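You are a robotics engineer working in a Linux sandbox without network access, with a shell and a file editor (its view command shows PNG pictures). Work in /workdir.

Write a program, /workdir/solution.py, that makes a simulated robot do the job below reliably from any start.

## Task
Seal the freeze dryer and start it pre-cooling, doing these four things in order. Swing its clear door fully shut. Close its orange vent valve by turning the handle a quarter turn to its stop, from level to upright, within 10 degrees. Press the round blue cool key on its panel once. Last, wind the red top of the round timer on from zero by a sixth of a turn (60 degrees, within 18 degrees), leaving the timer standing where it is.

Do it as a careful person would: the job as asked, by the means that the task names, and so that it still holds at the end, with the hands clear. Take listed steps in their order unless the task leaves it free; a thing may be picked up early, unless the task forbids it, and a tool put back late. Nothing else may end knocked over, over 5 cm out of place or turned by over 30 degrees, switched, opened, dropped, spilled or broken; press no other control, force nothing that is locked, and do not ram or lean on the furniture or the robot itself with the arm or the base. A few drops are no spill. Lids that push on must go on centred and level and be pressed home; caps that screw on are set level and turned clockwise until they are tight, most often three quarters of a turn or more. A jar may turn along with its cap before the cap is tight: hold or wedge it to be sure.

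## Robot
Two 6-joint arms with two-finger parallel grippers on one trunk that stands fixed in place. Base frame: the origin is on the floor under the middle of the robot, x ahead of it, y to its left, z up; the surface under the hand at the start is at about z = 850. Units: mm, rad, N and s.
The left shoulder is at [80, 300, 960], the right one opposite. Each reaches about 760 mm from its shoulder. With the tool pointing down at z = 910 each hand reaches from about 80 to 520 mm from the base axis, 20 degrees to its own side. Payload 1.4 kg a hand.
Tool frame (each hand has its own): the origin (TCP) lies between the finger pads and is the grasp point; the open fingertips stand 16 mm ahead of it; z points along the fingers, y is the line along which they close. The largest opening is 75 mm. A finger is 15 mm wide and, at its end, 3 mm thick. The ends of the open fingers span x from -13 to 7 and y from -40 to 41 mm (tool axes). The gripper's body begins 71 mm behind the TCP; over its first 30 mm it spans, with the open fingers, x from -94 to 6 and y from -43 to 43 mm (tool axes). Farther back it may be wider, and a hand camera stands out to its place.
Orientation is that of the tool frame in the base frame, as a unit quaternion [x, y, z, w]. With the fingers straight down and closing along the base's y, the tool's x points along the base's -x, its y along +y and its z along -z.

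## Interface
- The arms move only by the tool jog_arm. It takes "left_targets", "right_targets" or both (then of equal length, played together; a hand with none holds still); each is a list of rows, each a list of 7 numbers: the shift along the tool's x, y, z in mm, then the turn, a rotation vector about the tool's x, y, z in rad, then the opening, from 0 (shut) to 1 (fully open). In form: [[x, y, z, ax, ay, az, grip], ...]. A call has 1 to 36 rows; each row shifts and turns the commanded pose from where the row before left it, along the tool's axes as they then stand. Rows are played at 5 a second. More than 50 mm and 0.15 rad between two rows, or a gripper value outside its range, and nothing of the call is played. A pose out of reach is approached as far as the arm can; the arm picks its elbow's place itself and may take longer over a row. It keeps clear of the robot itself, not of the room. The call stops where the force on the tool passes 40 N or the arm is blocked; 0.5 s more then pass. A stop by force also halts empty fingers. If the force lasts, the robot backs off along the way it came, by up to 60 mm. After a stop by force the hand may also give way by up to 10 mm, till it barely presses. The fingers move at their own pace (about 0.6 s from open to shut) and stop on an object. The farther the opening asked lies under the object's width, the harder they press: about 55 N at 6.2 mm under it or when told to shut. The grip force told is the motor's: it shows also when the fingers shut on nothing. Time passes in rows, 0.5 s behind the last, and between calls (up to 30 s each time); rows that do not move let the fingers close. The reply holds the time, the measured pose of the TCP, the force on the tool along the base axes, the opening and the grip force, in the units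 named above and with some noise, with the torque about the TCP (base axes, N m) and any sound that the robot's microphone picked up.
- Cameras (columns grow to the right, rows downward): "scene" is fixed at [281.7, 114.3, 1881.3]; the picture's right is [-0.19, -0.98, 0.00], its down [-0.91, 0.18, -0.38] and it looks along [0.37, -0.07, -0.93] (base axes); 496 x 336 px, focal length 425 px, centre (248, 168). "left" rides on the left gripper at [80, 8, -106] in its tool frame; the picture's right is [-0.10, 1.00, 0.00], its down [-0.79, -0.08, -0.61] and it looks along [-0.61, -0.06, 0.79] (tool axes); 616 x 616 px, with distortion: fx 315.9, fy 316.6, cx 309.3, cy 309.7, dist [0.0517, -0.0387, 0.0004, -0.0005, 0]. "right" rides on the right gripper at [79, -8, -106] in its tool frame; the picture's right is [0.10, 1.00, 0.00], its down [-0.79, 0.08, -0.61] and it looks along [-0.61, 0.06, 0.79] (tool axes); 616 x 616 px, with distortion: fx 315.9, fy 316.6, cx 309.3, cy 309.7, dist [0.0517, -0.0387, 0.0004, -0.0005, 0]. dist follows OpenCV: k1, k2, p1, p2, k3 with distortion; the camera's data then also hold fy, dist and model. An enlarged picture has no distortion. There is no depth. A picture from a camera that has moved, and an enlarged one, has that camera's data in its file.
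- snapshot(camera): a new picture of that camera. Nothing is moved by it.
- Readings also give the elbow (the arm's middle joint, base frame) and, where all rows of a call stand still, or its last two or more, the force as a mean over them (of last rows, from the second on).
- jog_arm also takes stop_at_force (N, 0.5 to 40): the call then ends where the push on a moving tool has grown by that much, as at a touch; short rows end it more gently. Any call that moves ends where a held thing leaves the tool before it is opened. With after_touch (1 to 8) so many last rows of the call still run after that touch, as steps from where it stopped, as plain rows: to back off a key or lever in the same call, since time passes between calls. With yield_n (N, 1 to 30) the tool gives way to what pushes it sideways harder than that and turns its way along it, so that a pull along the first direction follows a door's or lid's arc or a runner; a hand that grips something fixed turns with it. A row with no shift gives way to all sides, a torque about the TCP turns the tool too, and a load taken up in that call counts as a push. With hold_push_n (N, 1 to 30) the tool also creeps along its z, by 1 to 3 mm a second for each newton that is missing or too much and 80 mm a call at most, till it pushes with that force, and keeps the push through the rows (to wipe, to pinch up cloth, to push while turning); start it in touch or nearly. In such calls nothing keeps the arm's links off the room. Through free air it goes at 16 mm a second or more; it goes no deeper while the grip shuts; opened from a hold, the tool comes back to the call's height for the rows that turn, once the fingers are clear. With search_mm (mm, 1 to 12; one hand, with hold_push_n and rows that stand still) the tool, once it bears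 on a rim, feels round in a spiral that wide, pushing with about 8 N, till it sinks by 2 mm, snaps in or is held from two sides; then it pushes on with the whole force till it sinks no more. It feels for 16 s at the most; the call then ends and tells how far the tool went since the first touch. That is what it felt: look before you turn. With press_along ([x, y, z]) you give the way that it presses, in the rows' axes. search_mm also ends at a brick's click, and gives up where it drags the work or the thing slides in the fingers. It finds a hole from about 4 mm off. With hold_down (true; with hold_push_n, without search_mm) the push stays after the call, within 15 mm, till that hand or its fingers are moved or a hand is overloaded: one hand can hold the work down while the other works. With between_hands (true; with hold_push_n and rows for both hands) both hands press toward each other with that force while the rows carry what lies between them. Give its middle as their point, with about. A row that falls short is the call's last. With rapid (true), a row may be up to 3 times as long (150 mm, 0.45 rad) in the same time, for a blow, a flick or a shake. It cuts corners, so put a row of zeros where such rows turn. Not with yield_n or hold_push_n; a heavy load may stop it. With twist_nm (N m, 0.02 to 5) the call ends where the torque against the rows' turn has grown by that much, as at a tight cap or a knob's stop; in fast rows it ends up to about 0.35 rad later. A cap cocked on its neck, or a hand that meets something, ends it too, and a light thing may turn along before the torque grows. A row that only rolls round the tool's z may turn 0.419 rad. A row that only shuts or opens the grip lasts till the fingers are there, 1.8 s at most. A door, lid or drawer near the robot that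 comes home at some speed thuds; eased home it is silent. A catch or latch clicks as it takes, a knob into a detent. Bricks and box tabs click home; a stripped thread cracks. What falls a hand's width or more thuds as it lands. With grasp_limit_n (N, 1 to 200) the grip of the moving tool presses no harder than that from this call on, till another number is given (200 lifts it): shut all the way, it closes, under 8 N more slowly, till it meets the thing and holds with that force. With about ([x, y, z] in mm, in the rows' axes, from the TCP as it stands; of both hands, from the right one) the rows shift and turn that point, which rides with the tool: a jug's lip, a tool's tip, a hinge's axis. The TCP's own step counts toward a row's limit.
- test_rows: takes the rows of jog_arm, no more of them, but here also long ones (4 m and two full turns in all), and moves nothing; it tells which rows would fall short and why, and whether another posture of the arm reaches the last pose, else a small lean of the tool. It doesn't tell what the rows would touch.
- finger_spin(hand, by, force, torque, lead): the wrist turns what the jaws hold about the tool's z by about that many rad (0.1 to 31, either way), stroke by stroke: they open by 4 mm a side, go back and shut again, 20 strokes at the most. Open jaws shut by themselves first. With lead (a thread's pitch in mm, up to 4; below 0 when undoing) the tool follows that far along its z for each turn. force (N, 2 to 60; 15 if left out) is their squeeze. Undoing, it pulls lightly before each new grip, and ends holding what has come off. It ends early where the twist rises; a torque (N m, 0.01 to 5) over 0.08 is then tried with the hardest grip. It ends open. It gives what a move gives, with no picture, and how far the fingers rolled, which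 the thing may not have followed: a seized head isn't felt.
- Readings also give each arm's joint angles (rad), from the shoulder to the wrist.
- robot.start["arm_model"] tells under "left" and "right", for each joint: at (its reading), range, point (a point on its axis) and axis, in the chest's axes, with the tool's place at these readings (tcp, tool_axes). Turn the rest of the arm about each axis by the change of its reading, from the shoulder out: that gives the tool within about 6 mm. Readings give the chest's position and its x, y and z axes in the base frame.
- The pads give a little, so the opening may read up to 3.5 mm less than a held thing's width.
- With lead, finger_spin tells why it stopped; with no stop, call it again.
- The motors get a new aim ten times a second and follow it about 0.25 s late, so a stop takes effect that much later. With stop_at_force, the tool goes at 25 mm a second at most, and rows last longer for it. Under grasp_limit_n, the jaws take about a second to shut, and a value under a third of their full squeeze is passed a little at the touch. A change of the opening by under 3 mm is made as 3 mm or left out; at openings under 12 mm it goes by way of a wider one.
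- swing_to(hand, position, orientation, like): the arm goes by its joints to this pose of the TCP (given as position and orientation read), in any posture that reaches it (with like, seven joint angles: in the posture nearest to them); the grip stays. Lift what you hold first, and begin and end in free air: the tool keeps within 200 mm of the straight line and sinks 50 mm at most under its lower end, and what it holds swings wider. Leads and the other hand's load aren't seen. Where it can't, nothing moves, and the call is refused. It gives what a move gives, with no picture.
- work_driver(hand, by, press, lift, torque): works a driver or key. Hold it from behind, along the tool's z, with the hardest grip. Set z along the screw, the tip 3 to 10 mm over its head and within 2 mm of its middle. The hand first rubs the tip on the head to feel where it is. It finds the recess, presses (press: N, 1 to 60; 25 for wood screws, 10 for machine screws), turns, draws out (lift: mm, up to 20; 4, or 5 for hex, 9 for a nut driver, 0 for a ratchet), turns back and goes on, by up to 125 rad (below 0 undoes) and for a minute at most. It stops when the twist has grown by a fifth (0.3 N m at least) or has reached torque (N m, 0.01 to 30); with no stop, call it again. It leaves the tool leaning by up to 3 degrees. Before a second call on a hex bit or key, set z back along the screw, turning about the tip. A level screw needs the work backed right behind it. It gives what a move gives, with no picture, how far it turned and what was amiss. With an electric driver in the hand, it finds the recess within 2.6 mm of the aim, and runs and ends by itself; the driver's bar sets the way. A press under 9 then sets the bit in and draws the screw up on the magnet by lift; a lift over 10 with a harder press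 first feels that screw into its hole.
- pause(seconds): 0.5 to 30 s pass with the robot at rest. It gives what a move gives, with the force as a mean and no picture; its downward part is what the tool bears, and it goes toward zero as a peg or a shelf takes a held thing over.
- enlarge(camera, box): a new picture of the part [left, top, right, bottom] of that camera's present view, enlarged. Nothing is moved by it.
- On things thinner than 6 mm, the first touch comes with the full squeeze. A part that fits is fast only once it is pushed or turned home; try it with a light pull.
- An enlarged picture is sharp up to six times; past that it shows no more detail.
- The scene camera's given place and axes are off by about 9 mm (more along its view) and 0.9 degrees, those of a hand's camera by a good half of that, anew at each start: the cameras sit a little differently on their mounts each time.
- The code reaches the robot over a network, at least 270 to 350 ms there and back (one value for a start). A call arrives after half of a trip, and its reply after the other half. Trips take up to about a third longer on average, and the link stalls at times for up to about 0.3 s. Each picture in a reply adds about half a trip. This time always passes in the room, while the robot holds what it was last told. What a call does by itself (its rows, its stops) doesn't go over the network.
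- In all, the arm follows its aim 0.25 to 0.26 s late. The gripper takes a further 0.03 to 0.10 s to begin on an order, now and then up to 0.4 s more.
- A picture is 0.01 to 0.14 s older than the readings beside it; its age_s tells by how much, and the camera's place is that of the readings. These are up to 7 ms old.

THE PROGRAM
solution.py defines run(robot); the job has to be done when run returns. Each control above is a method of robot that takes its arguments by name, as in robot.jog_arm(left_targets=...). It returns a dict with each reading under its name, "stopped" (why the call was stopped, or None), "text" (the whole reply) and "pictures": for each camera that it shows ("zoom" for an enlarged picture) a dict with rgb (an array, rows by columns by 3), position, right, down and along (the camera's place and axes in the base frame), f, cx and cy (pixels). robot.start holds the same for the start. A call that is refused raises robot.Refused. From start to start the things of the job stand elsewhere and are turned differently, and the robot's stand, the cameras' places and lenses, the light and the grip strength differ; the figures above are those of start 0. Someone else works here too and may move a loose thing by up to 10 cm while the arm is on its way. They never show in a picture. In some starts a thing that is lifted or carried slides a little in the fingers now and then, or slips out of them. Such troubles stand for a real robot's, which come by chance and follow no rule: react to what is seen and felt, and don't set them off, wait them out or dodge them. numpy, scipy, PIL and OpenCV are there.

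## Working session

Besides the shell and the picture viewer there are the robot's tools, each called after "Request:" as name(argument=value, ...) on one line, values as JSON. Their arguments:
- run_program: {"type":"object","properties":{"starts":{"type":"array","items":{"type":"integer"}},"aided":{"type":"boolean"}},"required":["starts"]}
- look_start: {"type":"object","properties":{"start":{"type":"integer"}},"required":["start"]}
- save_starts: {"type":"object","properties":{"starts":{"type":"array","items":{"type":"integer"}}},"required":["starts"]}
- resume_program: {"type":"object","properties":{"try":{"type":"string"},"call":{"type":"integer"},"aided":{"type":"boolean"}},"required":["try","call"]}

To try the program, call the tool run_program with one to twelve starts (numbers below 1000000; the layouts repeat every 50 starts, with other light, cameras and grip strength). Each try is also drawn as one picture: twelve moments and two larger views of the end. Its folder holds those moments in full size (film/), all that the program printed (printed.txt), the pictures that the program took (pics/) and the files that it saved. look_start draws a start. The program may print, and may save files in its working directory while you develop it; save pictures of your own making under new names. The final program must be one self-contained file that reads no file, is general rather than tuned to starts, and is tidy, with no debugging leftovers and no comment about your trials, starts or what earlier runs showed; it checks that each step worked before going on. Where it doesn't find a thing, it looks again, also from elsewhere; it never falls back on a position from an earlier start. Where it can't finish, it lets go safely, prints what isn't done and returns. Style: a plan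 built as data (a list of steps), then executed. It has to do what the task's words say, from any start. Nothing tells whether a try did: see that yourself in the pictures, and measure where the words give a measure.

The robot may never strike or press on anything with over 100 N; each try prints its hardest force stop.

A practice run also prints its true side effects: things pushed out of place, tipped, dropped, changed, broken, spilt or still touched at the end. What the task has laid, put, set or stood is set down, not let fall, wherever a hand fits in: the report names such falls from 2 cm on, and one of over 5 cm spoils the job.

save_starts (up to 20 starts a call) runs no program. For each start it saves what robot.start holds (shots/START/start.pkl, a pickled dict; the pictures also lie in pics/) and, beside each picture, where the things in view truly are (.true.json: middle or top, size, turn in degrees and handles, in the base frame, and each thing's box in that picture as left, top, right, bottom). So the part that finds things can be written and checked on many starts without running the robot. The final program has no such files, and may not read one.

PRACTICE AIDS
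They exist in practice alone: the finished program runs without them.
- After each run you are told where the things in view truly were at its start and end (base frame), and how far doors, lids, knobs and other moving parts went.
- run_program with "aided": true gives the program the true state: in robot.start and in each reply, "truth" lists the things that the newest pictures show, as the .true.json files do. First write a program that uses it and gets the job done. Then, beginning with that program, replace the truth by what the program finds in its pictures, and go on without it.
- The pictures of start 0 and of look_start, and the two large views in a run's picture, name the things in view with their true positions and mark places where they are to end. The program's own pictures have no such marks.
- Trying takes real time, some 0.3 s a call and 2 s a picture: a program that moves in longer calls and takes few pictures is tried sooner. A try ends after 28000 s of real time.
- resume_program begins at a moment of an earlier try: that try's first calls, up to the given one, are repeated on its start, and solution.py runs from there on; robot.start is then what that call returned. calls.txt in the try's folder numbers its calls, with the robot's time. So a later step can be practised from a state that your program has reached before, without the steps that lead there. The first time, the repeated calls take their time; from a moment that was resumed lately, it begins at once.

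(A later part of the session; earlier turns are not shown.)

```bash
cd /workdir && cat src/b_camera.py src/c_hand_shape.py src/d_dryer.py src/d_timer.py src/e_room.py
```

```text
# ---------------------------------------------------------------- pictures

class Picture:
    """A picture with its lens and the camera's pose as read."""

    def __init__(self, data):
        self.rgb = np.ascontiguousarray(data["rgb"])
        self.focal = np.array([data["f"], data.get("fy", data["f"])])
        self.centre = np.array([data["cx"], data["cy"]])
        self.dist = np.array(data.get("dist", np.zeros(5)), float)
        axes = np.transpose([data["right"], data["down"], data["along"]])
        self.read = frame(exp_rot(log_rot(axes)), data["position"])
        self.smooth = cv2.GaussianBlur(self.rgb.astype(np.float32), (0, 0), 0.7)
        self.light = np.log(self.smooth.mean(2) + 40)

    def project(self, points, pose):
        """Pixels of points, the camera standing at pose; far off for points out of view."""
        local = (np.asarray(points, float) - pose[:3, 3]) @ pose[:3, :3]
        x, y = np.moveaxis(local[..., :2] / np.maximum(local[..., 2:], 1e-3), -1, 0)
        k1, k2, p1, p2, k3 = self.dist
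        r = np.minimum(x * x + y * y, 2.2)
        gain = 1 + r * (k1 + r * (k2 + r * k3))
        bent = [x * gain + 2 * p1 * x * y + p2 * (r + 2 * x * x), y * gain + p1 * (r + 2 * y * y) + 2 * p2 * x * y]
        return np.stack(bent, -1) * self.focal + self.centre

    def rays(self, pixels, pose):
        matrix = np.array([[self.focal[0], 0, self.centre[0]], [0, self.focal[1], self.centre[1]], [0, 0, 1]])
        flat = cv2.undistortPoints(np.asarray(pixels, float).reshape(-1, 1, 2), matrix, self.dist).reshape(-1, 2)
        return unit(np.c_[flat, np.ones(len(flat))] @ pose[:3, :3].T)

    def on_plane(self, pixels, pose, axis, level):
        """Where the rays through pixels meet the plane on which one coordinate equals level."""
        rays = self.rays(pixels, pose)
        return pose[:3, 3] + rays * ((level - pose[axis, 3]) / rays[:, axis])[:, None]

    def colour(self, name):
        """How strongly each pixel shows a colour; about 0 for grey and 0.5 or more for the colour."""
        r, g, b = np.moveaxis(self.smooth, -1, 0)
        if name == "blue":
            return (b - r) / (b + 90)
        if name == "orange":
            return np.minimum(r - g, 4 * (g - b)) / (r + 30)
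        return np.minimum(r - g, r - g - 2.5 * (g - b)) / (r + 30)


View = namedtuple("View", "picture camera hidden")


def sample(image, pixels):
    """An image's values at fractional pixels; NaN outside it."""
    return map_coordinates(image, [pixels[..., 1], pixels[..., 0]], order=1, cval=np.nan)


def blobs(mask, least):
    """Pixel lists of a mask's connected parts, largest first."""
    count, labels, stats, _ = cv2.connectedComponentsWithStats(mask.astype(np.uint8))
    order = sorted(range(1, count), key=lambda i: -stats[i, cv2.CC_STAT_AREA])
    return [np.argwhere(labels == i)[:, ::-1] for i in order[:6] if stats[i, cv2.CC_STAT_AREA] >= least]


def seek_edges(image, pixels, normals, reach, least):
    """Along each normal, the steepest rise of the image within reach, and whether there is one."""
    steps = np.arange(-reach - 1, reach + 1.01, 0.5)
    values = sample(image, pixels[:, None] + normals[:, None] * steps[:, None])
    rise, steps = np.nan_to_num(values[:, 2:] - values[:, :-2]), steps[1:-1]
    best = np.clip(np.argmax(rise * (1 - 0.3 * (steps / reach) ** 2), 1), 1, len(steps) - 2)
    before, top, after = (rise[np.arange(len(best)), best + k] for k in (-1, 0, 1))
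    offset = steps[best] + 0.5 * np.clip(0.5 * (before - after) / np.minimum(before - 2 * top + after, -1e-6), -1, 1)
    found = (top > least) & (top >= before) & (top >= after) & np.isfinite(values).all(1)
    return pixels + normals * offset[:, None], found


# ---------------------------------------------------------------- the hand's shape (tool frame)

FULL_GAP = 75.0
TIP_AHEAD = 16.0
TIP_CORNERS = np.array([[5.3, -38.7, 14.5], [5.3, 39.7, 14.5]])     # of the open fingers, as the camera sees them
FINGER_SECTIONS = np.array([[16, -7, 3], [-10, -31, 9], [-32, -51, 18], [-48, -82, 24], [-64, -95, 24]])
FINGER_EDGE = 6.5       # sections above: z, least x, thickness; this is the greatest x of all of them


def finger_section(z, gap):
    """The corners of both fingers' sections at one z."""
    back, thick = (np.interp(-z, -FINGER_SECTIONS[:, 0], FINGER_SECTIONS[:, k]) for k in (1, 2))
    corners = box_corners((back, gap / 2), (FINGER_EDGE, gap / 2 + thick))
    return [np.c_[corners * (1, side), np.full(4, z)] for side in (-1, 1)]


def hand_mask(picture, mount, gap):
    """Pixels that the hand covers in its own camera's picture."""
    parts = [box_corners((-95, -48, -85), (7, 48, -65)), box_corners((-70, -30, -130), (-12, 30, -85))]
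    for near, far in zip(FINGER_SECTIONS[:, 0], FINGER_SECTIONS[1:, 0]):
        parts += [np.vstack(pair) for pair in zip(finger_section(near, gap), finger_section(far, gap))]
    mask = np.zeros(picture.light.shape, np.uint8)
    for part in parts:
        pixels = np.clip(picture.project(part, mount), -9000, 9000).astype(np.int32)
        cv2.fillConvexPoly(mask, cv2.convexHull(pixels), 1)
    return cv2.dilate(mask, np.ones((11, 11), np.uint8)).astype(np.float32)


def find_fingertip(picture, mount, side):
    """Pixel of an open finger's foremost corner, or None."""
    corner = TIP_CORNERS[(side + 1) // 2]
    pixel = picture.project(corner, mount)
    outline = picture.project(corner + [[-12, -1.5 * side, 0], [0, -1.5 * side, 0], [0, 1.5 * side, 0],
                                        [0, 7 * side, -22]], mount) - pixel
    inside = outline[[0, 3]].mean(0)
    points, normals = [], []
    for a, b in zip(outline, outline[1:]):
        normal = unit((b - a)[::-1] * (1, -1))
        points += list(np.linspace(a, b, 8))
        normals += [normal * np.sign(normal @ (a - inside))] * 8
    tries = pixel + np.array(list(product(range(-40, 41), repeat=2)))[:, None] + points
    rise = np.nan_to_num(sample(picture.light, tries + 1.5 * np.array(normals))
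                         - sample(picture.light, tries - 1.5 * np.array(normals)))
    score = (np.sign(rise) * np.sqrt(np.abs(rise))).mean(1)
    if score.max() < 0.25:
        return None
    pixel = tries[np.argmax(score), 0] - points[0]
    grid = pixel + np.stack(np.meshgrid(np.arange(-8, 8, 0.25), np.arange(-10, 8, 0.25)), -1)
    patch = sample(picture.light, grid)
    dark = blobs(patch < (np.percentile(patch[-16:], 15) + np.median(patch[:24])) / 2, 100)
    if not dark:
        return None
    top = dark[0][dark[0][:, 1] <= dark[0][:, 1].min() + 6]
    return grid[0, 0] + 0.25 * np.array([top[:, 0].mean(), top[:, 1].min()])


def true_mount(picture, mount):
    """The camera's pose on the tool, corrected by where it sees the open fingertips; or None."""
    pixels = [find_fingertip(picture, mount, side) for side in (-1, 1)]
    if any(pixel is None for pixel in pixels):
        return None

    def moved(x):
        return mount @ frame(exp_rot(x[3:]), x[:3])

    def misfit(x):
        return np.r_[(picture.project(TIP_CORNERS, moved(x)) - pixels).ravel() / 0.5, x[:3] / (3, 3, 6), x[3:] / 0.01]

    fit = least_squares(misfit, np.zeros(6), x_scale=(1, 1, 1, 0.01, 0.01, 0.01))
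    return moved(fit.x) if fit.cost < 18 else None


# ---------------------------------------------------------------- the dryer
# Its frame: origin on the cabinet's face behind the cool key, x inward, y to the left, z up.

TABLE = -212.0
TABLE_HEIGHT = 850.0
KEY = np.array([-8.0, 0, 0])                 # middle of the cool key's face
KEY_RADIUS = 11.0
KEY_TRAVEL = 2.0
VALVE = np.array([-27.0, -68, -134])         # middle of the valve's bar
BAR_HALF = np.array([10.0, 22, 6])           # the bar's half sizes, level
HINGE = np.array([-14.0, 314, -32])
DOOR_WIDTH = 260.0
DOOR_HALF = np.array([7.0, 120])             # half of its thickness and of its height
HANDLE = np.array([-42.0, -245, 0])          # middle of its upright grip, in the door's frame

Outline = namedtuple("Outline", "points normals fine")


def face_outline(door_open):
    """Points on the edges of the dryer's face, their normals toward the lighter side, and which are fine detail."""
    points, normals, fine = [], [], []

    def rectangle(x, right, left, bottom, top, detail, step):
        corners = np.array([[x, right, bottom], [x, left, bottom], [x, left, top], [x, right, top]])
        for a, b, normal in zip(corners, np.roll(corners, -1, 0), (-Z, Y, Z, -Y)):
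            for point in np.linspace(a, b, int(np.linalg.norm(b - a) / step) + 2)[1:-1]:
                points.append(point), normals.append(normal), fine.append(detail)

    rectangle(-2.0, -105.8, 38.0, -101.9, 113.0, False, 6)         # panel
    rectangle(-4.3, -93.5, 25.9, 28.0, 49.5, True, 7)              # displays
    rectangle(-4.3, -93.5, 25.9, 55.1, 76.6, True, 7)
    rectangle(-2.6, -1.4, 26.8, -164.5, -120.8, False, 6)          # the power switch's bezel
    if door_open:
        rectangle(-1.7, 61.1, 307.8, -150.0, 84.9, False, 16)      # the door's gasket
    for y, angle in product((0, -62), range(0, 360, 24)):          # keys
        outward = turn(X, angle) @ Y
        points.append(KEY + y * Y + KEY_RADIUS * outward), normals.append(-outward), fine.append(False)
    return Outline(np.array(points), np.array(normals), np.array(fine))


Sighting = namedtuple("Sighting", "camera weight hits share")


def nudged(pose, x):
    """The pose shifted by x[:3] and turned in place by x[3:] / 200 rad."""
    return frame(exp_rot(x[3:] / 200) @ pose[:3, :3], pose[:3, 3] + x[:3])


def pose_gap(a, b):
    """The x for which nudged(b, x) is a."""
    return np.concatenate([a[..., :3, 3] - b[..., :3, 3],
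                           200 * log_rot(a[..., :3, :3] @ np.swapaxes(b[..., :3, :3], -1, -2))], -1)


def image_normals(picture, pose, points, normals, tangents):
    """Pixels of edge points and the edges' normals in the picture."""
    pixels = picture.project(points, pose)
    across = unit((picture.project(points + tangents, pose) - pixels)[:, ::-1] * (1, -1) + 1e-9)
    side = np.sign(((picture.project(points + normals, pose) - pixels) * across).sum(1))
    return pixels, across * side[:, None]


def fit_face(picture, hidden, face, guess, reaches):
    """The camera's pose in the dryer's frame, from a guess, by laying the outline on the picture's edges."""
    pose = guess
    for reach in reaches:
        pixels, normals = image_normals(picture, pose, face.points, face.normals, np.cross(face.normals, X))
        shown = (sample(hidden, pixels) == 0) & (~face.fine | (reach <= 4))
        edges, found = seek_edges(picture.light, pixels, normals, reach, 0.07)
        use = shown & found
        if use.sum() < 30:
            return None

        def misfit(x):
            miss = ((picture.project(face.points[use], nudged(pose, x)) - edges[use]) * normals[use]).sum(1)
            return np.r_[miss, pose_gap(nudged(pose, x), guess) * reach / 150]

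        fit = least_squares(misfit, np.zeros(6), loss="cauchy", f_scale=reach / 5, max_nfev=12)
        pose = nudged(pose, fit.x)
    hits = int((np.abs(fit.fun[:-6]) < 0.7).sum())
    spread = np.linalg.inv(fit.jac.T @ fit.jac) * 4.0 + np.diag([0.8, 0.8, 0.8, 0.5, 0.5, 0.5]) ** 2
    return Sighting(pose, np.linalg.cholesky(np.linalg.inv(spread)).T, hits, hits / shown.sum())


def face_guesses(picture, guess):
    """Camera poses, turned about as the guess is, that lay the cool key on a blue spot and the valve on an orange one."""
    oranges = [blob.mean(0) for blob in blobs(picture.colour("orange") > 0.4, 20)]
    guesses = []
    for blue in blobs(picture.colour("blue") > 0.33, 20):
        rays = picture.rays(blue, guess)
        distance = KEY_RADIUS / (2 * np.sqrt(np.linalg.eigvalsh(np.cov(rays.T))[-1]))
        seed = frame(guess[:3, :3], KEY - distance * unit(rays.mean(0)))
        guesses.append((12 + abs(seed[2, 3] - guess[2, 3]) / 30, seed))
        for orange in oranges:
            def misfit(x):
                miss = picture.project([KEY, VALVE], nudged(seed, x)) - [blue.mean(0), orange]
                return np.r_[miss.ravel(), x[:3] / (0.25 * distance), x[3:] / 15]

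            fit = least_squares(misfit, np.zeros(6), max_nfev=20)
            guesses.append((fit.cost, nudged(seed, fit.x)))
    return [pose for _, pose in sorted(guesses, key=lambda item: item[0])[:4]]


def sight_dryer(picture, hidden, face, guess, sure):
    """The best fit of the dryer's face, or None; sure says that the guess is already close."""
    def good(sighting):
        return sighting is not None and sighting.hits >= 70 and sighting.share >= 0.5

    if sure:
        sighting = fit_face(picture, hidden, face, guess, (10, 6, 4, 2.5, 2))
        if good(sighting):
            return sighting
    fits = [fit_face(picture, hidden, face, pose, (20, 14, 9, 6, 4, 2.5, 2)) for pose in face_guesses(picture, guess)]
    return max(filter(good, fits), key=lambda sighting: sighting.hits, default=None)


def door_frame(angle):
    """The door's frame: origin on its hinge, y back toward the hinge, x into the door from outside."""
    return frame(turn(Z, -np.asarray(angle, float)), HINGE)


def door_scores(view, angles):
    """For each angle, how well the edges of the door's pane and handle lie on edges in the picture."""
    picture, (thick, high) = view.picture, DOOR_HALF
    lines = [((x, -DOOR_WIDTH, -high), (x, -DOOR_WIDTH, high), 0) for x in (-thick, thick)]
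    lines += [((-thick, -DOOR_WIDTH, z), (-thick, -DOOR_WIDTH / 2, z), 0) for z in (-high, high)]
    lines += [(HANDLE - 50 * Z, HANDLE + 50 * Z, radius) for radius in (-5, 5)]
    scores = []
    for angle in angles:
        score = 0.0
        for a, b, radius in lines:
            points = place(door_frame(angle), np.linspace(a, b, 30))
            tangent = unit(points[1] - points[0])
            outward = unit(np.cross(points - view.camera[:3, 3], tangent))
            pixels, normals = image_normals(picture, view.camera, points + radius * outward, outward, tangent)
            across = sample(picture.light, pixels + normals * np.arange(-3.5, 3.6, 0.5)[:, None, None])
            rise = np.nan_to_num(across[3:] - across[:-3]) * (sample(view.hidden, pixels) == 0)
            score += np.abs(np.clip(rise, -0.15, 0.15).mean(1)).max()
        scores.append(score)
    return np.array(scores)


def door_angle(views, least=0):
    """How far the door stands open."""
    angles = np.arange(least, 91)
    return float(angles[np.argmax(sum(door_scores(view, angles) for view in views))])


def bar_corners(angles, inset=0.0):
    """The corners of the valve's bar, for each angle."""
    return VALVE + box_corners(inset - BAR_HALF, BAR_HALF - inset) @ np.swapaxes(turn(X, angles), 1, 2)


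def valve_angle(view):
    """How far the valve's bar is turned from level, clockwise, from its orange outline; or None."""
    picture, directions = view.picture, ring(1, 0, np.arange(0, 360, 10))[:, :2]
    middle = picture.project(VALVE, view.camera)
    size = np.linalg.norm(picture.project(VALVE + BAR_HALF[1] * Z, view.camera) - middle)
    spots = [blob for blob in blobs(picture.colour("orange") > 0.3, size ** 2 / 2)
             if np.linalg.norm(blob.mean(0) - middle) < size / 2]
    if not spots or sample(view.hidden, spots[0].astype(float)).any():
        return None
    angles = np.arange(-30.0, 121)
    extents = (picture.project(bar_corners(angles, 1.5), view.camera) @ directions.T).max(1)
    miss = extents - (spots[0] @ directions.T).max(0)
    free = np.c_[directions, np.ones(len(directions))]      # the outline may be shifted or swollen
    spread = (miss - miss @ free @ np.linalg.pinv(free)).std(1)
    return float(angles[np.argmin(spread)]) if spread.min() < 0.06 * size else None


def display_width(view):
    """The share of the temperature display's width that its text spans; None if part of it is hidden."""
    across, up = np.meshgrid(np.linspace(-91, 23, 115), np.linspace(59, 73, 15))
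    pixels = view.picture.project(np.stack([np.full_like(up, -4.3), across, up], -1), view.camera)
    if not (sample(view.hidden, pixels) == 0).all():
        return None
    glow = sample(view.picture.smooth[..., 0] - view.picture.smooth[..., 2], pixels)
    lit = np.flatnonzero((glow > 0.5 * np.percentile(glow, 97)).sum(0) >= 3)
    return np.ptp(lit) / len(across[0]) if len(lit) else None


# ---------------------------------------------------------------- the timer
# Its place is the middle of its underside; heights are measured from there.

TIMER_RADIUS = 31.0
TIMER_SEAM = 34.5       # where its foot ends and its top begins
TIMER_HEIGHT = 62.0
CAP_PROFILE = ((31.0, 47.0), (28.4, 54.6), (17.0, 61.0))     # radius and height of the red part's edges
CAP = np.vstack([ring(*edge) for edge in CAP_PROFILE])


def fit_timer(view, guess):
    """The timer's place from the outline of its red cap, or None if no such cap is there."""
    picture, camera = view.picture, view.camera
    red, normals, timer = np.clip(picture.colour("red"), 0, 0.4), ring(1, 0)[:, :2], guess
    size = np.ptp(picture.project(CAP + guess, camera), axis=0).max()
    for reach in np.maximum(np.round(size * np.array([0.25, 0.15, 0.08, 0.04, 0.02])), 2):
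        rim = CAP[np.argmax(picture.project(CAP + timer, camera) @ normals.T, 0)]
        edges, found = seek_edges(-red, picture.project(rim + timer, camera), normals, reach, 0.04)
        use = found & (sample(view.hidden, edges) == 0)
        if use.sum() < 25:
            return None

        def misfit(x):
            miss = ((picture.project(rim[use] + x, camera) - edges[use]) * normals[use]).sum(1)
            return np.r_[miss, (x[2] - guess[2]) * reach / 40]

        fit = least_squares(misfit, timer, loss="cauchy", f_scale=reach / 3, max_nfev=12)
        timer = fit.x
    good = (np.abs(fit.fun[:-1]) < 0.6 + size / 200).sum() >= 36
    return timer if good and abs(timer[2] - guess[2]) < 0.15 * np.linalg.norm(guess - camera[:3, 3]) + 15 else None


def spot_timer(view, table):
    """The timer's place on a table of the given height, or None."""
    red = cv2.morphologyEx((view.picture.colour("red") > 0.25).astype(np.uint8), cv2.MORPH_OPEN, np.ones((3, 3)))
    for blob in blobs(red, 40):
        middle = (blob.min(0) + blob.max(0)) / 2
        guess = view.picture.on_plane([middle], view.camera, 2, table + 53)[0] - 53 * Z
        if view.picture.rays([middle], view.camera)[0, 2] < -0.1:
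            timer = fit_timer(view, guess)
            if timer is not None:
                return timer
    return None


def unrolled(view, timer, image, heights):
    """An image of the timer's side: a row for each height, a column for each degree, NaN where it does not show."""
    outward = ring(1, 0, np.arange(360))
    points = timer + TIMER_RADIUS * outward + np.asarray(heights)[:, None, None] * Z
    sight = view.camera[:3, 3] - points
    pixels = view.picture.project(points, view.camera)
    shown = ((unit(sight * (1, 1, 0)) * outward).sum(-1) > 0.42) & (sample(view.hidden, pixels) == 0)
    return np.where(shown, sample(image, pixels), np.nan)


def scale_marks(view, timer):
    """The ticks and numbers round the timer's top, freed of shading."""
    light = view.picture.light
    return unrolled(view, timer, light - cv2.medianBlur(light, 5) / 2 - cv2.blur(light, (9, 9)) / 2, np.arange(37, 45.6, 0.7))


def top_turn(before, after, expected):
    """How far the top has turned clockwise between two of its scales, near what is expected; or None."""
    matches = []
    for angle in round(expected) + np.arange(-25, 26):
        a, b = before, np.roll(after, angle, 1)
        both = np.isfinite(a + b)
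        matches.append((np.corrcoef(a[both], b[both])[0, 1] if both.sum() > 400 else 0, float(angle)))
    match, angle = max(matches)
    return angle if match > 0.4 else None


def index_mark(view, timer):
    """The bearing of the red mark on the timer's foot, or None if it does not show."""
    red = np.nan_to_num(np.median(unrolled(view, timer, view.picture.colour("red"), np.arange(26, 32.0)), 0))
    return float(np.argmax(red)) if red.max() > 0.15 else None


# ---------------------------------------------------------------- what the arms must keep clear of


def hand_balls(gap):
    """Centres and radii of balls that outline the hand."""
    balls = []
    for z in (16, 8, 0, -10, -21, -32, -48, -64):
        for corners in finger_section(z, gap):
            balls += [[*point, 0] for point in np.linspace(corners[:2], corners[2:], 4).reshape(-1, 3)]
    balls += [[x, y, -80, 10] for x in np.linspace(-85, -3, 4) for y in np.linspace(-38, 38, 4)]
    balls += [[-42, 0, z, 31] for z in (-110, -135, -160, -185)]
    balls += [[x, 0, -114, 10] for x in (0, 17, 34, 51, 68)]
    balls += [[85, y, -114, 16] for y in (-8, 8)]
    return np.array(balls, float)


def box_distance(points, low, high):
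    excess = np.maximum(np.subtract(low, points), np.subtract(points, high))
    return np.linalg.norm(np.maximum(excess, 0), axis=-1) + np.minimum(excess.max(-1), 0)


def rod_distance(across, along, radius, low, high):
    """Distance to a cylinder, from the offsets across its axis and the place along it."""
    return box_distance(np.stack([np.linalg.norm(across, axis=-1), along], -1), (-radius, low), (radius, high))


def timer_distance(points, timer):
    """Distance to the timer: a cylinder with its upper edge bevelled."""
    across, height = np.linalg.norm(points[..., :2] - timer[:2], axis=-1), points[..., 2] - TABLE
    bevel = 0.5 * (across - CAP_PROFILE[-1][0]) + 0.87 * (height - TIMER_HEIGHT)
    return np.maximum(box_distance(np.stack([across, height], -1), (-TIMER_RADIUS, 0), (TIMER_RADIUS, TIMER_HEIGHT)), bevel)


class Room:
    """The things around the arms, in the dryer's frame."""

    def __init__(self):
        self.door_angles = []       # where the door may be
        self.timer = None           # its place, once seen

    def distance(self, points, ignore=()):
        """Distance from each point to the nearest thing that is not ignored."""
        gaps = [points[..., 2] - TABLE,
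                box_distance(points, (-16, -3, -166), (0, 28, -119)),           # power switch
                box_distance(points, (-8, -73, -11), (0, -51, 11)),             # vacuum key
                box_distance(points, (60, -600, TABLE), (500, -118, 60))]       # things beside the cabinet
        if "cabinet" not in ignore:
            gaps.append(box_distance(points, (-2, -118, TABLE), (500, 335, 128)))
        if "valve" not in ignore:
            gaps.append(rod_distance(points[..., 1:] - VALVE[1:], points[..., 0], 23, VALVE[0] - BAR_HALF[0], 0))
        for angle in self.door_angles:
            local = place(inverse(door_frame(angle)), points)
            gaps.append(box_distance(local, HANDLE - (8, 8, 62), HANDLE + (42, 8, 62)))
            if "door" not in ignore:
                gaps.append(box_distance(local, (-8, -DOOR_WIDTH - 2, -122), (8, 8, 122)))
        if self.timer is not None and "timer" not in ignore:
            gaps.append(timer_distance(points, self.timer))
        return np.min(gaps, 0)
```

```bash
cd /workdir && cat trace.py dev.py q4.py q1.py r7.py; ls runs | tail -20; cat runs/027_start13/log.txt | cut -c1-220
```

```text
# ======== development tracing (not part of the final program)
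import pickle, time as _time, functools, traceback
np.set_printoptions(precision=1, suppress=True, linewidth=200)
LOG=open('log.txt','w'); TR={'n':0,'T':{},'t':0}
def fmt(x):
    if isinstance(x,(float,np.floating)): return '%.1f'%x
    if isinstance(x,Arm): return x.side
    if isinstance(x,View): return 'view'
    if isinstance(x,np.ndarray): return str(x[:3,3]) if x.shape==(4,4) else str(x) if x.size<8 else 'arr'
    if isinstance(x,(tuple,list)): return '('+' '.join(map(fmt,x))+')'
    if isinstance(x,Job): return ''
    return str(x) if not callable(x) else x.__name__
def log(*a): LOG.write('%5.0f '%TR['t']+' '.join(map(fmt,a))+'\n'); LOG.flush()
def truth():
    T=TR['T']
    return [T[k].get('now') for k in ('freeze dryer door','vent valve','cool key','dial') if k in T]+([T['kitchen timer']['centre'][:2],T['kitchen timer']['yaw']] if 'kitchen timer' in T else [])
def state(arm): 
    r=arm.reply; TR['t']=r['time']
    return arm.side[0],arm.pose[:3,3],'F',arm.force,'gap',arm.gap,'bend %.2f'%arm.joints[2],[l[:90] for l in r['text'].split('\n') if 'heard' in l or 'reach' in l or 'stopped' in l or 'touch' in l] or ''
def traced(owner,name,after):
    f=owner[name] if isinstance(owner,dict) else getattr(owner,name)
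    @functools.wraps(f)
    def g(*a,**k):
        t0=_time.process_time()
        try: r=f(*a,**k)
        except Exception as e: log('!!',name,repr(e)); raise
        after(name,r,_time.process_time()-t0,*a); return r
    if isinstance(owner,dict): owner[name]=g
    else: setattr(owner,name,g)
def _snap(n,v,dt,arm):
    TR['n']+=1; TR['last']=v
    d=dict(v.picture.__dict__); d.pop('smooth'); d.pop('light')
    TR['rec']=[d,v.camera,v.hidden>0,False,dict(TR['T']),arm.side,arm.pose]; pickle.dump(TR['rec'],open('v%02d.pkl'%TR['n'],'wb'))
def _look(n,v,dt,arm):
    if v: TR['rec'][1]=v.camera; TR['rec'][3]=True; pickle.dump(TR['rec'],open('v%02d.pkl'%TR['n'],'wb'))
    log('look v%02d'%TR['n'],arm.side[0],*((arm.sightings[-1][1].hits,'%.2f'%arm.sightings[-1][1].share,'moved',pose_gap(v.camera,TR['last'].camera),'D',arm.dryer[:3,3],np.degrees(arm.offsets)) if v else ('NONE',)))
traced(Arm,'snapshot',_snap); traced(Arm,'look',_look)
for n in ('travel','settle'): traced(Arm,n,lambda n,r,dt,arm,pose,*a: log(n,*state(arm),'err',pose_gap(arm.pose,pose)))
for n in ('bear','back_off'): traced(Arm,n,lambda n,r,dt,arm,*a: log(n,*state(arm)))
traced(Arm,'set_gap',lambda n,r,dt,arm,*a: len(a)>1 and log('grip',*state(arm)))
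traced(Arm,'follow',lambda n,r,dt,arm,*a: len(a)>1 and (r or a[1]==0.5 and len(a[0])==12) and log('follow',*state(arm)))
traced(Arm,'poke',lambda n,r,dt,arm,p,*a: log('poke',*state(arm),p))
for n in ('door_angle','valve_angle','display_width','top_turn','index_mark','valve_stroke','timer_nudge','key_touch','winding_stroke','spot_timer'):
    traced(globals(),n,lambda n,r,dt,*a: log(n,r if n!='display_width' or r is None else '%.2f'%r,'%.1fs'%dt if dt>0.5 else ''))
def _step(n,r,dt,job,step): log('==',step.name,r,truth())
traced(globals(),'carry_out',_step)
CALLS=[]
def _play(n,r,dt,arm,poses):
    CALLS.append(dict(side=arm.side,t=arm.reply['time'],aims=arm.kinematics.solve(np.array(poses)),aim=arm.aim,q=arm.joints,read=arm.read_pose(),lags=arm.lags.copy(),F=arm.force,gap=arm.gap,kind='play',text=arm.reply['text'][:0]+'|'.join(l for l in arm.reply['text'].split('\n') if not l.startswith(('left','right','chest','time')))))
def _follow(n,r,dt,arm,path,*a): CALLS[-1].update(kind='follow',goal=np.array(path)[-1],args=a); pickle.dump(CALLS,open('calls.pkl','wb'))
traced(Arm,'play',_play); traced(Arm,'follow',_follow)
class Spy:
    def __init__(s,r): s.r=r; s.note(r.start)
    def note(s,x):
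        for t in x.get('truth') or []: TR['T'][t['name']]=t
        return x
    def __getattr__(s,k): return getattr(s.r,k)
    def snapshot(s,**k): return s.note(s.r.snapshot(**k))
_run=run
def run(robot): _run(Spy(robot))
import glob,pickle,time,json,sys,os
for _f in sorted(glob.glob('/workdir/src/[a-y]_*.py')): exec(compile(open(_f).read(),_f,'exec'))
np.set_printoptions(precision=2,suppress=True,linewidth=200)
def load(f): return pickle.load(open(f,'rb'))
def loadpic(f):
    p=json.load(open(f[:-4]+'.json')); p['rgb']=cv2.imread(f)[:,:,::-1].copy(); return p
def tile(ims,cols,f='v/a.png',w=None):
    if w: ims=[cv2.resize(i,(w,int(i.shape[0]*w/i.shape[1])),interpolation=cv2.INTER_AREA) for i in ims]
    H=max(i.shape[0] for i in ims);W=max(i.shape[1] for i in ims); rows=(len(ims)+cols-1)//cols
    o=np.zeros((H*rows,W*cols,3),np.uint8)
    for k,i in enumerate(ims): o[k//cols*H:k//cols*H+i.shape[0],k%cols*W:k%cols*W+i.shape[1]]=i
    cv2.imwrite(f,o[:,:,::-1])
def dots(im,uv,col=(255,0,255),r=1,k=1):
    for u in np.reshape(uv,(-1,2)):
        if np.abs(u).max()<3000: cv2.circle(im,tuple(int(a) for a in ((u+.5)*k-.5).round()),r,col,-1)
def loadview(f):
    d,cam,hid,cal,T=load(f)[:5]; p=Picture.__new__(Picture); p.__dict__.update(d)
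    p.smooth=cv2.GaussianBlur(p.rgb.astype(np.float32),(0,0),0.7); p.light=np.log(p.smooth.mean(2)+40)
    return View(p,cam,hid.astype(np.float32)),T
class Fake:
    def __init__(s,n): s.start=load(f'/workdir/shots/{n}/start.pkl')
def fakejob(n):
    j=Job(Fake(n)); t={x['name']:x for x in json.load(open(f'/workdir/shots/{n}/pics/000_scene.true.json'))['things']}
    D=np.array(t['vent valve']['pivot'])-[-14,-68,-134]
    for a in j.arms: a.dryer=frame(position=D)
    j.room.timer=np.array(t['kitchen timer']['centre'])-D-17*Z; j.room.door_angles=[0]
    return j
exec(open('dev.py').read())
run,t0,t1=sys.argv[1],float(sys.argv[2]),float(sys.argv[3])
for c in load(f'runs/{run}/calls.pkl'):
    if t0<=c['t']<=t1:
        print('%5.1f'%c['t'],c['side'][0],c['kind'][0],len(c['aims']),'q',c['q'].round(3),'q-aim',((c['q']-c['aims'][-1])*1000).round(0),'q-goal',((c['q']-c['goal'])*1000).round(0) if 'goal' in c else '','F',c['F'].round(0),c['text'][:100])
exec(open('dev.py').read())
fs=sys.argv[2:]
tile([loadview('runs/'+f+'.pkl')[0].picture.rgb for f in fs],int(sys.argv[1]))
exec(open('dev.py').read())
for n in map(int,sys.argv[1:]) if sys.argv[1:] else range(20):
    j=fakejob(n); t0=time.time(); s=valve_stroke(j.right,0); t1=time.time(); S=[s]
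    while S[-1] and S[-1].end<90: S.append(valve_stroke(j.right,S[-1].end))
    t1b=time.time(); a,g,p=key_touch(j.arms); t2=time.time(); w=winding_stroke(j.arms,j.room.timer,62); t3=time.time()
    f=lambda s: s and (round(s.clearance),tuple(s.hold),round(s.end))
    print(n,j.room.timer[:2],*map(f,S),'| key',a.side,g,p[:3,2],p[:3,0].round(1),'|',w and (round(w.clearance),w.arm.side,w.pitch,round(w.heading),round(w.sweep)),'%.1f %.1f %.1f'%(t1-t0,t2-t1b,t3-t2))
022_start12
023_start0
023_start11
023_start12
023_start13
023_start15
023_start16
024_start0
025_start0
026_start0
026_start13
026_start4
027_start0
027_start10
027_start13
027_start15
027_start17
027_start18
027_start5
027_start7
    0 look v01 l 178 0.59 moved [-794.9   34.8   -6.     0.4    3.    -5.5] D [ 800.5  -20.8 1063.4] [ 0.  -0.1  0.1  1.2  0.1 -0.2]
    0 look v02 r 238 0.83 moved [-807.6   30.3   -4.1    4.5   -1.4    0.8] D [ 807.4  -27.8 1063.1] [ 0.  -0.2 -0.  -0.4 -0.7  1.2]
    0 door_angle 40.0 
    0 spot_timer [ 659.7 -137.2  855.2] 
    0 == find the dryer True (40.0 90.0 -0.0 0.0 (657.0 -149.0) 32.0)
   30 travel l [-204.   253.8   -7.5] F [-0.2  0.3  2.3] gap 75.2 bend 1.98  err [-0.   0.1 -0.4 -0.5  0.2 -0.3]
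   47 follow l [-55.1 150.1  -8.7] F [-7.5  3.1 -0.4] gap 0.0 bend 1.00 (heard: click)
   59 back_off l [-122.6  150.3   -4.1] F [ 5.8 -1.7 -0.6] gap 0.0 bend 1.45 
   72 travel l [-413.7  360.1   20.5] F [ 1.  -1.8  0. ] gap 75.2 bend 2.26  err [-2.3 -0.6  0.5  0.1 -0.3  0.5]
   77 travel r [-261.2 -140.3   -2.7] F [-4.2 -1.6 -1. ] gap 75.2 bend 1.77  err [-1.2 -0.3 -2.7  0.1  0.9 -0.8]
   77 look v03 r 172 0.86 moved [ 1.5  0.5 -1.9 -0.5 -0.5 -1.4] D [ 801.6  -20.1 1063.1] [-0.  -0.  -0.1 -0.2 -1.5  0.6]
   77 door_angle 0.0 
   77 == shut the door True (0.0 90.0 -0.0 0.0 (657.0 -149.0) 32.0)
   84 travel r [-170.5 -110.6  -21.1] F [-4.  -2.6 -1.9] gap 75.2 bend 1.35  err [-0.5 -0.6 -1.1  0.5  0.9  0.8]
   84 look v04 r 185 0.82 moved [ 0.2  2.6 -1.1 -0.1 -0.9 -0.4] D [ 802.9  -23.9 1062.8] [-0.   0.  -0.1 -0.3 -1.1  0.7]
   84 valve_angle 1.0 
   84 spot_timer None 
   84 spot_timer None 
   92 travel r [-222.  -128.9  -29.7] F [1.2 1.1 1.2] gap 75.2 bend 0.88  err [ 2.6  0.2  0.7  0.2 -2.1 -1.1]
   92 spot_timer [-142.  -118.1 -212. ] 
   92 valve_stroke (4.6 (22 24 -90 0) 32.7) 3.4s
  104 travel r [ -78.8  -87.7 -113.1] F [2.5 0.9 0.7] gap 28.8 bend 1.17  err [-1.3  0.4 -0.4 -0.4  1.2  0.3]
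  104 look v06 r 95 0.73 moved [-1.6  2.2  0.  -0.5  1.4 -3.9] D [ 801.5  -22.9 1064.9] [ 0.   0.1 -0.9  0.6 -1.2  0.8]
  104 spot_timer None 
  111 settle r [ -58.   -80.  -120.8] F [-5.5 -1.4 -0.1] gap 28.8 bend 1.00  err [-0.1  0.2  1.3  0.7  0.2  0.3]
  115 settle r [ -38.5  -72.3 -128.9] F [-8.2 -3.3  0.8] gap 28.8 bend 0.77  err [ 0.8  0.4  2.1  0.8 -1.2  0.4]
  121 grip r [ -37.9  -72.5 -127. ] F [-3.5 -0.8  1.6] gap 24.4 bend 0.77 
  125 follow r [ -40.   -72.6 -124.1] F [4.  0.8 4.5] gap 23.6 bend 0.54 
  133 back_off r [ -78.7  -86.8 -109.9] F [7.6 3.2 0. ] gap 29.2 bend 1.05 
  140 travel r [-169.7 -112.5  -20. ] F [4.3 1.5 1.5] gap 74.8 bend 1.35  err [ 0.3 -2.5 -0.  -0.4  0.2 -0.7]
  140 look v07 r 192 0.86 moved [ 0.9 -0.6 -2.3 -0.  -1.3  2.8] D [ 802.8  -24.9 1064.6] [ 0.   0.1 -0.6  0.2 -1.1  0.8]
  140 valve_angle 31.0 
  140 spot_timer None 
  140 spot_timer None 
  140 valve_stroke (4.9 (34 20 -90 0) 47.2) 3.1s
  153 travel r [ -72.7  -97.5 -118.3] F [-11.   -1.4   0.3] gap 29.2 bend 1.13  err [-0.1 -1.  -0.6 -0.7 -0.3 -1.1]
  153 look v08 r 91 0.67 moved [-0.2  2.4  2.2 -1.3  2.8  0.3] D [ 804.2  -29.  1062.4] [ 0.   0.3 -0.8  0.6 -0.5  1.1]
  153 spot_timer None 
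  159 settle r [ -54.   -83.8 -124.3] F [-7.8 -2.3  0.1] gap 29.2 bend 0.95  err [ 0.6  0.6  1.3  0.3 -1.4  0.8]
  170 settle r [ -35.6  -73.7 -130.2] F [-0.6 -1.4  0.7] gap 29.2 bend 0.71  err [ 1.9 -0.9  2.8  0.1 -3.1 -1. ]
  176 grip r [ -35.5  -73.8 -130. ] F [ 0.1 -0.3  0.9] gap 28.8 bend 0.72 
  181 back_off r [ -71.9  -96.4 -118.3] F [ 7.   2.1 -0.9] gap 29.2 bend 1.15 
  188 travel r [-171.4 -109.6  -21.6] F [5.8 1.8 0.6] gap 74.8 bend 1.36  err [-1.4  0.4 -1.6 -0.1  2.  -0.2]
  188 look v09 r 196 0.89 moved [ 0.4 -2.1 -2.9 -0.  -1.7  0.6] D [ 803.4  -26.6 1064.2] [ 0.   0.1 -0.8  0.5 -0.8  0.9]
  188 valve_angle 31.0 
  188 spot_timer None 
  188 spot_timer None 
  188 valve_stroke (4.9 (34 20 -90 0) 47.2) 3.1s
  200 travel r [ -71.8  -96.3 -119.1] F [-6.5 -0.9  0.8] gap 28.8 bend 1.12  err [ 0.8  0.2 -1.4 -0.4  0.4 -0.4]
  200 look v10 r 87 0.65 moved [-0.2  1.7  1.8 -1.2  2.2  0.4] D [ 804.5  -29.7 1062.9] [-0.   0.3 -0.9  0.7 -0.4  1.1]
  200 spot_timer None 
  207 settle r [ -54.1  -85.1 -125.1] F [-7.7 -2.4  0. ] gap 28.8 bend 0.95  err [ 0.6 -0.7  0.4 -0.2 -0.3  0.3]
  217 settle r [ -36.3  -72.9 -129. ] F [-6.  -1.8  1.9] gap 28.8 bend 0.70  err [ 1.2 -0.1  4.1  0.5 -1.1 -1.1]
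  223 grip r [ -36.2  -72.8 -129.3] F [-6.7 -1.7  1.7] gap 28.8 bend 0.70 
  228 back_off r [ -71.8  -95.3 -116.3] F [ 7.   1.7 -0.3] gap 28.8 bend 1.13 
  234 travel r [-170.7 -108.7  -18.3] F [4.9 0.8 0.5] gap 75.2 bend 1.37  err [-0.7  1.3  1.7 -0.  -0.8  0.1]
  234 look v11 r 192 0.86 moved [ 1.1 -2.7 -3.8  0.3 -2.2  1.2] D [ 804.   -28.5 1064.5] [ 0.   0.1 -0.9  0.7 -0.5  1.1]
  234 valve_angle 32.0 
  234 spot_timer None 
  234 spot_timer None 
  234 valve_stroke (3.6 (10 24 0 0) 80.0) 3.2s
  247 travel r [ -80.9  -75.4 -111.4] F [-0.5  0.6  1.8] gap 60.8 bend 1.01  err [ 1.9  0.2  1.9  0.2 -1.4 -0. ]
  247 look v12 r 111 0.90 moved [-0.8 -1.4  0.8 -0.9  0.5  2.4] D [ 805.1  -30.  1063.3] [-0.   0.2 -0.9  0.6 -0.3  1.1]
  247 spot_timer None 
  254 settle r [ -61.7  -72.4 -123.7] F [-8.6 -2.3  0.2] gap 60.8 bend 0.80  err [ 0.4 -0.5 -1.   0.   0.3 -0. ]
  254 !! follow Unfinished("a pose is out of the right arm's reach")
  254 !! follow Unfinished("a pose is out of the right arm's reach")
  254 !! settle Unfinished("a pose is out of the right arm's reach")
  260 back_off r [-101.   -80.1 -106.5] F [7.1 1.7 0.9] gap 60.8 bend 1.16 
  265 travel r [-171.9 -108.7  -19.6] F [6.  2.2 0.7] gap 75.2 bend 1.36  err [-1.9  1.3  0.4  0.1  0.6  0.5]
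  265 look v13 r 189 0.85 moved [ 0.7 -1.3 -2.7  0.5 -1.4 -0.2] D [ 804.6  -29.3 1064.1] [ 0.   0.2 -0.8  0.6 -0.4  1.1]
  265 valve_angle 32.0 
  265 spot_timer None 
  265 spot_timer None 
  265 valve_stroke (4.7 (34 20 -90 0) 48.0) 3.2s
  277 travel r [ -71.5  -96.7 -116.9] F [-5.8 -1.3  0.2] gap 29.2 bend 1.12  err [ 1.1 -0.3  0.8  0.  -0.4 -0.5]
  277 look v14 r 93 0.69 moved [-0.2  0.7  1.6 -1.2  1.8  0.2] D [ 805.1  -30.6 1063.8] [ 0.   0.2 -1.   0.9 -0.2  1.2]
  277 spot_timer None 
  284 settle r [ -55.2  -85.6 -125.7] F [-6.8 -2.2  0.1] gap 29.2 bend 0.96  err [-0.6 -1.3 -0.1 -0.1  0.2  1. ]
  295 settle r [ -36.2  -73.2 -128.8] F [ 8.3  1.4 -0.2] gap 29.2 bend 0.71  err [ 1.3 -0.4  4.4  0.8 -2.5 -0.4]
  301 grip r [ -36.2  -73.3 -128.7] F [ 4.8  0.8 -0.7] gap 28.8 bend 0.71 
  307 back_off r [ -70.1  -96.  -113.4] F [ 6.7  1.3 -1.7] gap 29.6 bend 1.12 
  313 travel r [-171.3 -110.5  -20.6] F [ 2.3  0.8 -0.6] gap 75.2 bend 1.36  err [-1.3 -0.5 -0.6 -0.8  1.3  0.1]
  313 look v15 r 192 0.86 moved [ 0.6 -1.8 -2.8  0.3 -1.7  0.6] D [ 804.9  -30.1 1064.6] [-0.   0.1 -1.   0.8 -0.2  1.1]
  313 valve_angle 32.0 
  313 spot_timer None 
  313 spot_timer None 
  313 valve_stroke (4.7 (34 20 -90 0) 48.0) 3.2s
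  326 travel r [ -72.2  -97.6 -116.8] F [-6.3 -0.8  1.4] gap 29.2 bend 1.13  err [ 0.3 -1.2  1.   0.9 -0.3  0. ]
  326 look v16 r 94 0.68 moved [-1.2  2.2  0.8 -0.5  1.1 -1.2] D [ 805.3  -31.3 1064.5] [-0.   0.2 -1.1  0.9 -0.1  1.2]
  326 spot_timer None 
  332 settle r [ -54.   -84.4 -124.8] F [-7.8 -1.6  0.9] gap 29.2 bend 0.95  err [ 0.7 -0.1  0.8 -0.4 -1.   0.7]
  343 settle r [ -35.7  -73.1 -129.1] F [ 2.  -0.5 -1. ] gap 29.2 bend 0.70  err [ 1.8 -0.3  4.   0.4 -2.9 -1.1]
  349 grip r [ -35.8  -73.1 -128.9] F [ 2.   0.1 -0.7] gap 28.8 bend 0.71 
  354 back_off r [ -70.5  -95.6 -114.8] F [ 9.1  3.  -1.6] gap 29.2 bend 1.13 
  361 travel r [-170.4 -109.7  -18.6] F [7.1 1.3 0.2] gap 75.2 bend 1.36  err [-0.4  0.3  1.4 -0.  -0.7 -0.2]
  361 look v17 r 191 0.86 moved [ 1.1 -2.5 -3.   0.3 -1.8  0.8] D [ 805.2  -30.9 1065. ] [-0.   0.1 -1.   0.9 -0.1  1.2]
  361 valve_angle 32.0 
  361 spot_timer None 
  361 spot_timer None 
  361 valve_stroke (3.6 (10 24 0 0) 80.0) 2.7s
  373 travel r [ -83.5  -73.6 -113.5] F [-6.7 -2.1  0.6] gap 60.8 bend 1.03  err [-0.7  2.  -0.1 -0.1 -0.   0.7]
  373 look v18 r 108 0.89 moved [-0.7 -2.8  1.  -0.7  0.6  3.2] D [ 805.8  -31.6 1064.1] [-0.   0.2 -1.   0.8 -0.   1.2]
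  373 spot_timer None 
  382 settle r [ -61.8  -71.3 -123.4] F [ 7.5  2.2 -0.8] gap 60.8 bend 0.79  err [ 0.3  0.7 -0.7  0.3  0.8 -0.3]
  382 !! follow Unfinished("a pose is out of the right arm's reach")
  382 !! follow Unfinished("a pose is out of the right arm's reach")
  382 !! settle Unfinished("a pose is out of the right arm's reach")
  387 back_off r [-101.6  -79.8 -104.6] F [ 6.8  1.9 -0.3] gap 60.8 bend 1.17 
  392 travel r [-171.2 -109.8  -21. ] F [5.  0.9 0.8] gap 75.2 bend 1.37  err [-1.2  0.2 -1.   0.4  0.7 -0.2]
  392 look v19 r 186 0.85 moved [ 0.3 -0.8 -3.   0.4 -1.6 -0.6] D [ 805.5  -31.4 1064.9] [ 0.   0.1 -1.   0.8  0.   1.2]
  392 valve_angle 32.0 
  392 spot_timer None 
  392 spot_timer None 
  392 valve_stroke (4.7 (34 20 -90 0) 48.0) 2.7s
  404 travel r [ -71.9  -96.5 -117.7] F [-5.8 -1.1  1. ] gap 28.8 bend 1.14  err [ 0.7 -0.1  0.1  0.3 -1.1 -0. ]
  404 look v20 r 100 0.72 moved [-0.9  0.6  1.5 -0.9  1.6  0. ] D [ 805.9  -32.1 1064. ] [-0.   0.2 -1.   0.9  0.1  1.3]
  404 spot_timer None 
  411 settle r [ -54.8  -84.3 -125.5] F [-7.3 -2.4  0.2] gap 28.8 bend 0.95  err [-0.1  0.1  0.1 -0.5 -0.7  0.7]
  422 settle r [ -35.7  -72.7 -129.2] F [2.5 0.5 0. ] gap 29.2 bend 0.70  err [ 1.8  0.1  4.   0.5 -2.9 -0.5]
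  428 grip r [ -35.7  -72.7 -129.1] F [ 1.8 -0.1 -0.9] gap 28.8 bend 0.70 
  434 back_off r [ -70.9  -95.7 -114.3] F [ 7.3  1.8 -0.9] gap 29.2 bend 1.13 
  434 == close the vent valve False (0.0 58.5 -0.0 0.0 (657.0 -149.0) 32.0)
  435 travel l [-412.5  360.9   13. ] F [-1.5 -0.9 -2.3] gap 75.2 bend 2.26  err [-1.1  0.2 -7.  -0.5  4.1 -0.2]
  449 travel r [-425.7 -293.2   21.2] F [2.1 1.5 0.5] gap 74.4 bend 2.28  err [-2.4  1.6  1.2 -0.6 -1.5 -0.1]
```

```bash
cd /workdir && cat runs/027_start15/log.txt | cut -c1-200 | tail -60; grep -n "==" runs/027_start5/log.txt
```

```text
  151 spot_timer [ 728.2 -137.8  846.4] 
  158 travel r [-144.5 -137.4  -45.1] F [-5.  -0.9 -2.2] gap 74.9 bend 1.22  err [-0.1 -0.  -0.4  0.3  0.1 -0.2]
  158 spot_timer [ -46.3 -111.  -213.9] 
  158 valve_stroke (7.7 (-2 14 -90 13) 96.0) 4.0s
  171 travel r [ -86.9  -55.4 -118.8] F [-4.1 -2.2  3.1] gap 29.3 bend 1.45  err [-0.1 -0.3  1.6  0.1 -0.3  0.1]
  171 look v11 r 83 0.70 moved [ 2.2  0.8  1.5 -0.3 -1.3  0.8] D [ 746.3  -30.8 1064.2] [ 0.  -0.2 -0.1  1.9  0.3  0.8]
  171 spot_timer [ 724.8 -135.3  853.3] 
  176 settle r [ -66.   -56.1 -125.8] F [-5.1 -2.5  0.9] gap 29.3 bend 1.34  err [-1.6 -0.2  0.2 -0.1  0.4 -0.3]
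  180 settle r [ -42.9  -56.2 -131.7] F [-6.5 -3.1  0.9] gap 29.3 bend 1.18  err [ 0.3  0.4 -0.4  0.8  0.5 -0.5]
  182 grip r [ -41.8  -55.9 -129.7] F [-5.3 -2.3  2.1] gap 16.7 bend 1.17 
  193 follow r [ -42.7  -70.  -115.1] F [5.3 1.4 0. ] gap 14.8 bend 1.28 
  198 back_off r [ -86.5  -68.2 -106.8] F [5.9 2.1 0.1] gap 28.9 bend 1.53 
  204 travel r [-170.8 -110.3  -20. ] F [ 4.3  1.1 -0.5] gap 74.9 bend 1.66  err [-0.8 -0.3 -0.  -1.4 -0.1  0.3]
  204 look v12 r 208 0.93 moved [-0.6  2.4 -0.9  0.3  0.2  0.4] D [ 746.8  -30.9 1063. ] [-0.   0.   0.   1.6  0.2  0.8]
  204 valve_angle 91.0 
  204 == close the vent valve True (0.0 -0.0 -0.0 1.0 (699.0 -142.0) -180.0)
  204 key_touch (right 0 [-24.3  -3.5   3.7]) 
  212 travel r [-98.8  -3.7   0.9] F [-4.1 -3.1 -0.2] gap 0.0 bend 1.45  err [ 0.5 -0.2 -2.9 -1.3  0.9  0.1]
  212 look v13 r 152 0.90 moved [-0.4 -1.9 -0.9 -0.5 -0.2  1.4] D [ 747.2  -30.5 1062.6] [ 0.   0.1 -0.1  1.6  0.2  0.8]
  212 look v14 r 131 0.88 moved [-1.2  1.3 -0.7 -0.5 -0.2  2.5] D [ 748.   -33.  1061.9] [-0.   0.2 -0.2  1.7  0.5  0.9]
  222 settle r [-36.   -3.3   4.8] F [-8.  -3.6 -0.7] gap 0.0 bend 1.02  err [ 0.3  0.2  1.  -0.8 -0.2  0.1]
  230 poke r [-37.6  -2.2   8.8] F [7.6 3.6 0.3] gap 0.0 bend 1.02 (a touch in row 27; it went on from row 31 heard: click) [-18.3  -3.5   3.7]
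  237 back_off r [-103.3   -2.9   13.7] F [1.3 0.8 1.4] gap 0.0 bend 1.46 
  242 travel r [-171.  -110.8  -20.1] F [4.6 2.5 1.3] gap 74.9 bend 1.67  err [-1.  -0.8 -0.1  0.3 -1.1 -1.1]
  242 look v15 r 201 0.92 moved [-0.7  1.9 -1.3  0.1 -0.3 -0.2] D [ 747.5  -32.3 1062.1] [-0.   0.1 -0.   1.6  0.4  0.8]
  242 display_width 0.83 
  242 == press the cool key True (0.0 -0.0 -0.0 1.0 (699.0 -142.0) -180.0)
  242 spot_timer [ 727.3 -136.6  849. ] 
  242 winding_stroke (14.6 right 30 44.5 21.7) 
  250 travel r [ -98.7 -161.9 -122.5] F [-4.8  0.5  0. ] gap 74.9 bend 1.28  err [-1.4 -0.8 -0.7  0.6  0.5 -0.9]
  250 spot_timer [ -50.9 -108.6 -209.7] 
  250 spot_timer None 
  266 settle r [ -54.2 -108.5 -155.1] F [11.7  0.8  0.5] gap 74.9 bend 0.95  err [ 1.   0.1 -0.3  0.4 -0.9  0.5]
  268 grip r [ -54.6 -108.8 -157.1] F [ 0.4  0.5 -0.5] gap 60.8 bend 0.96 
  268 index_mark None 
  270 bear r [ -54.7 -108.5 -162.1] F [-2.6 -1.7  9.8] gap 60.8 bend 0.97 
  274 bear r [ -52.5 -105.4 -162.1] F [-1.  -0.2  7.1] gap 60.8 bend 1.20 
  276 bear r [ -52.1 -106.1 -158.3] F [-6.1 -1.8  0.2] gap 60.8 bend 1.20 
  281 back_off r [ -88.4 -121.5 -146.8] F [ 6.5  1.8 -1. ] gap 74.9 bend 1.41 
  281 spot_timer None 
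  281 top_turn 20.0 
  281 index_mark None 
  286 back_off r [-115.8 -132.9 -129.1] F [ 5.7  1.3 -0.6] gap 74.9 bend 1.56 
  286 spot_timer [ 730.4 -134.5  844.3] 
  286 winding_stroke (2.5 right 27 46.6 24.6) 
  286 spot_timer [ 731.2 -135.3  842.5] 
  286 winding_stroke (2.5 right 27 46.6 24.6) 
  286 spot_timer [ 730.7 -134.6  844.2] 
  286 winding_stroke (2.5 right 27 46.6 24.6) 
  286 spot_timer [ 730.1 -134.5  845.7] 
  286 winding_stroke (2.5 right 27 46.6 24.6) 
  286 spot_timer [ 733.3 -136.1  837.8] 
  286 winding_stroke (2.5 right 27 46.6 24.6) 
  286 spot_timer [ 730.7 -134.8  844.1] 
  286 winding_stroke (2.5 right 27 46.6 24.6) 
  286 spot_timer [ 733.8 -136.5  836.5] 
  286 winding_stroke (2.5 right 27 46.6 24.6) 
  286 == wind the timer False (0.0 -0.0 -0.0 15.2 (700.0 -139.0) 175.0)
  292 travel l [-366.1  362.3   14.8] F [-1.1 -1.8 -0.6] gap 74.9 bend 2.27  err [-0.1  1.7 -5.2  1.   1.9  1.4]
  300 travel r [-369.3 -287.8   22.5] F [0.7 0.6 2. ] gap 74.9 bend 2.26  err [-1.3 -1.   2.5 -0.7 -1.7  1.7]
5:    0 == find the dryer True (40.0 90.0 -0.0 0.0 (360.0 -122.0) 60.0)
13:   67 == shut the door True (0.0 90.0 -0.0 0.0 (360.0 -122.0) 60.0)
30:  126 == close the vent valve True (0.0 -0.0 -0.0 0.0 (360.0 -122.0) 60.0)
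73:  318 == press the cool key True (0.0 -0.0 -0.0 0.0 (360.0 -122.0) 60.0)
92:  367 == wind the timer True (0.0 -0.0 -0.0 63.7 (358.0 -121.0) 59.0)
```

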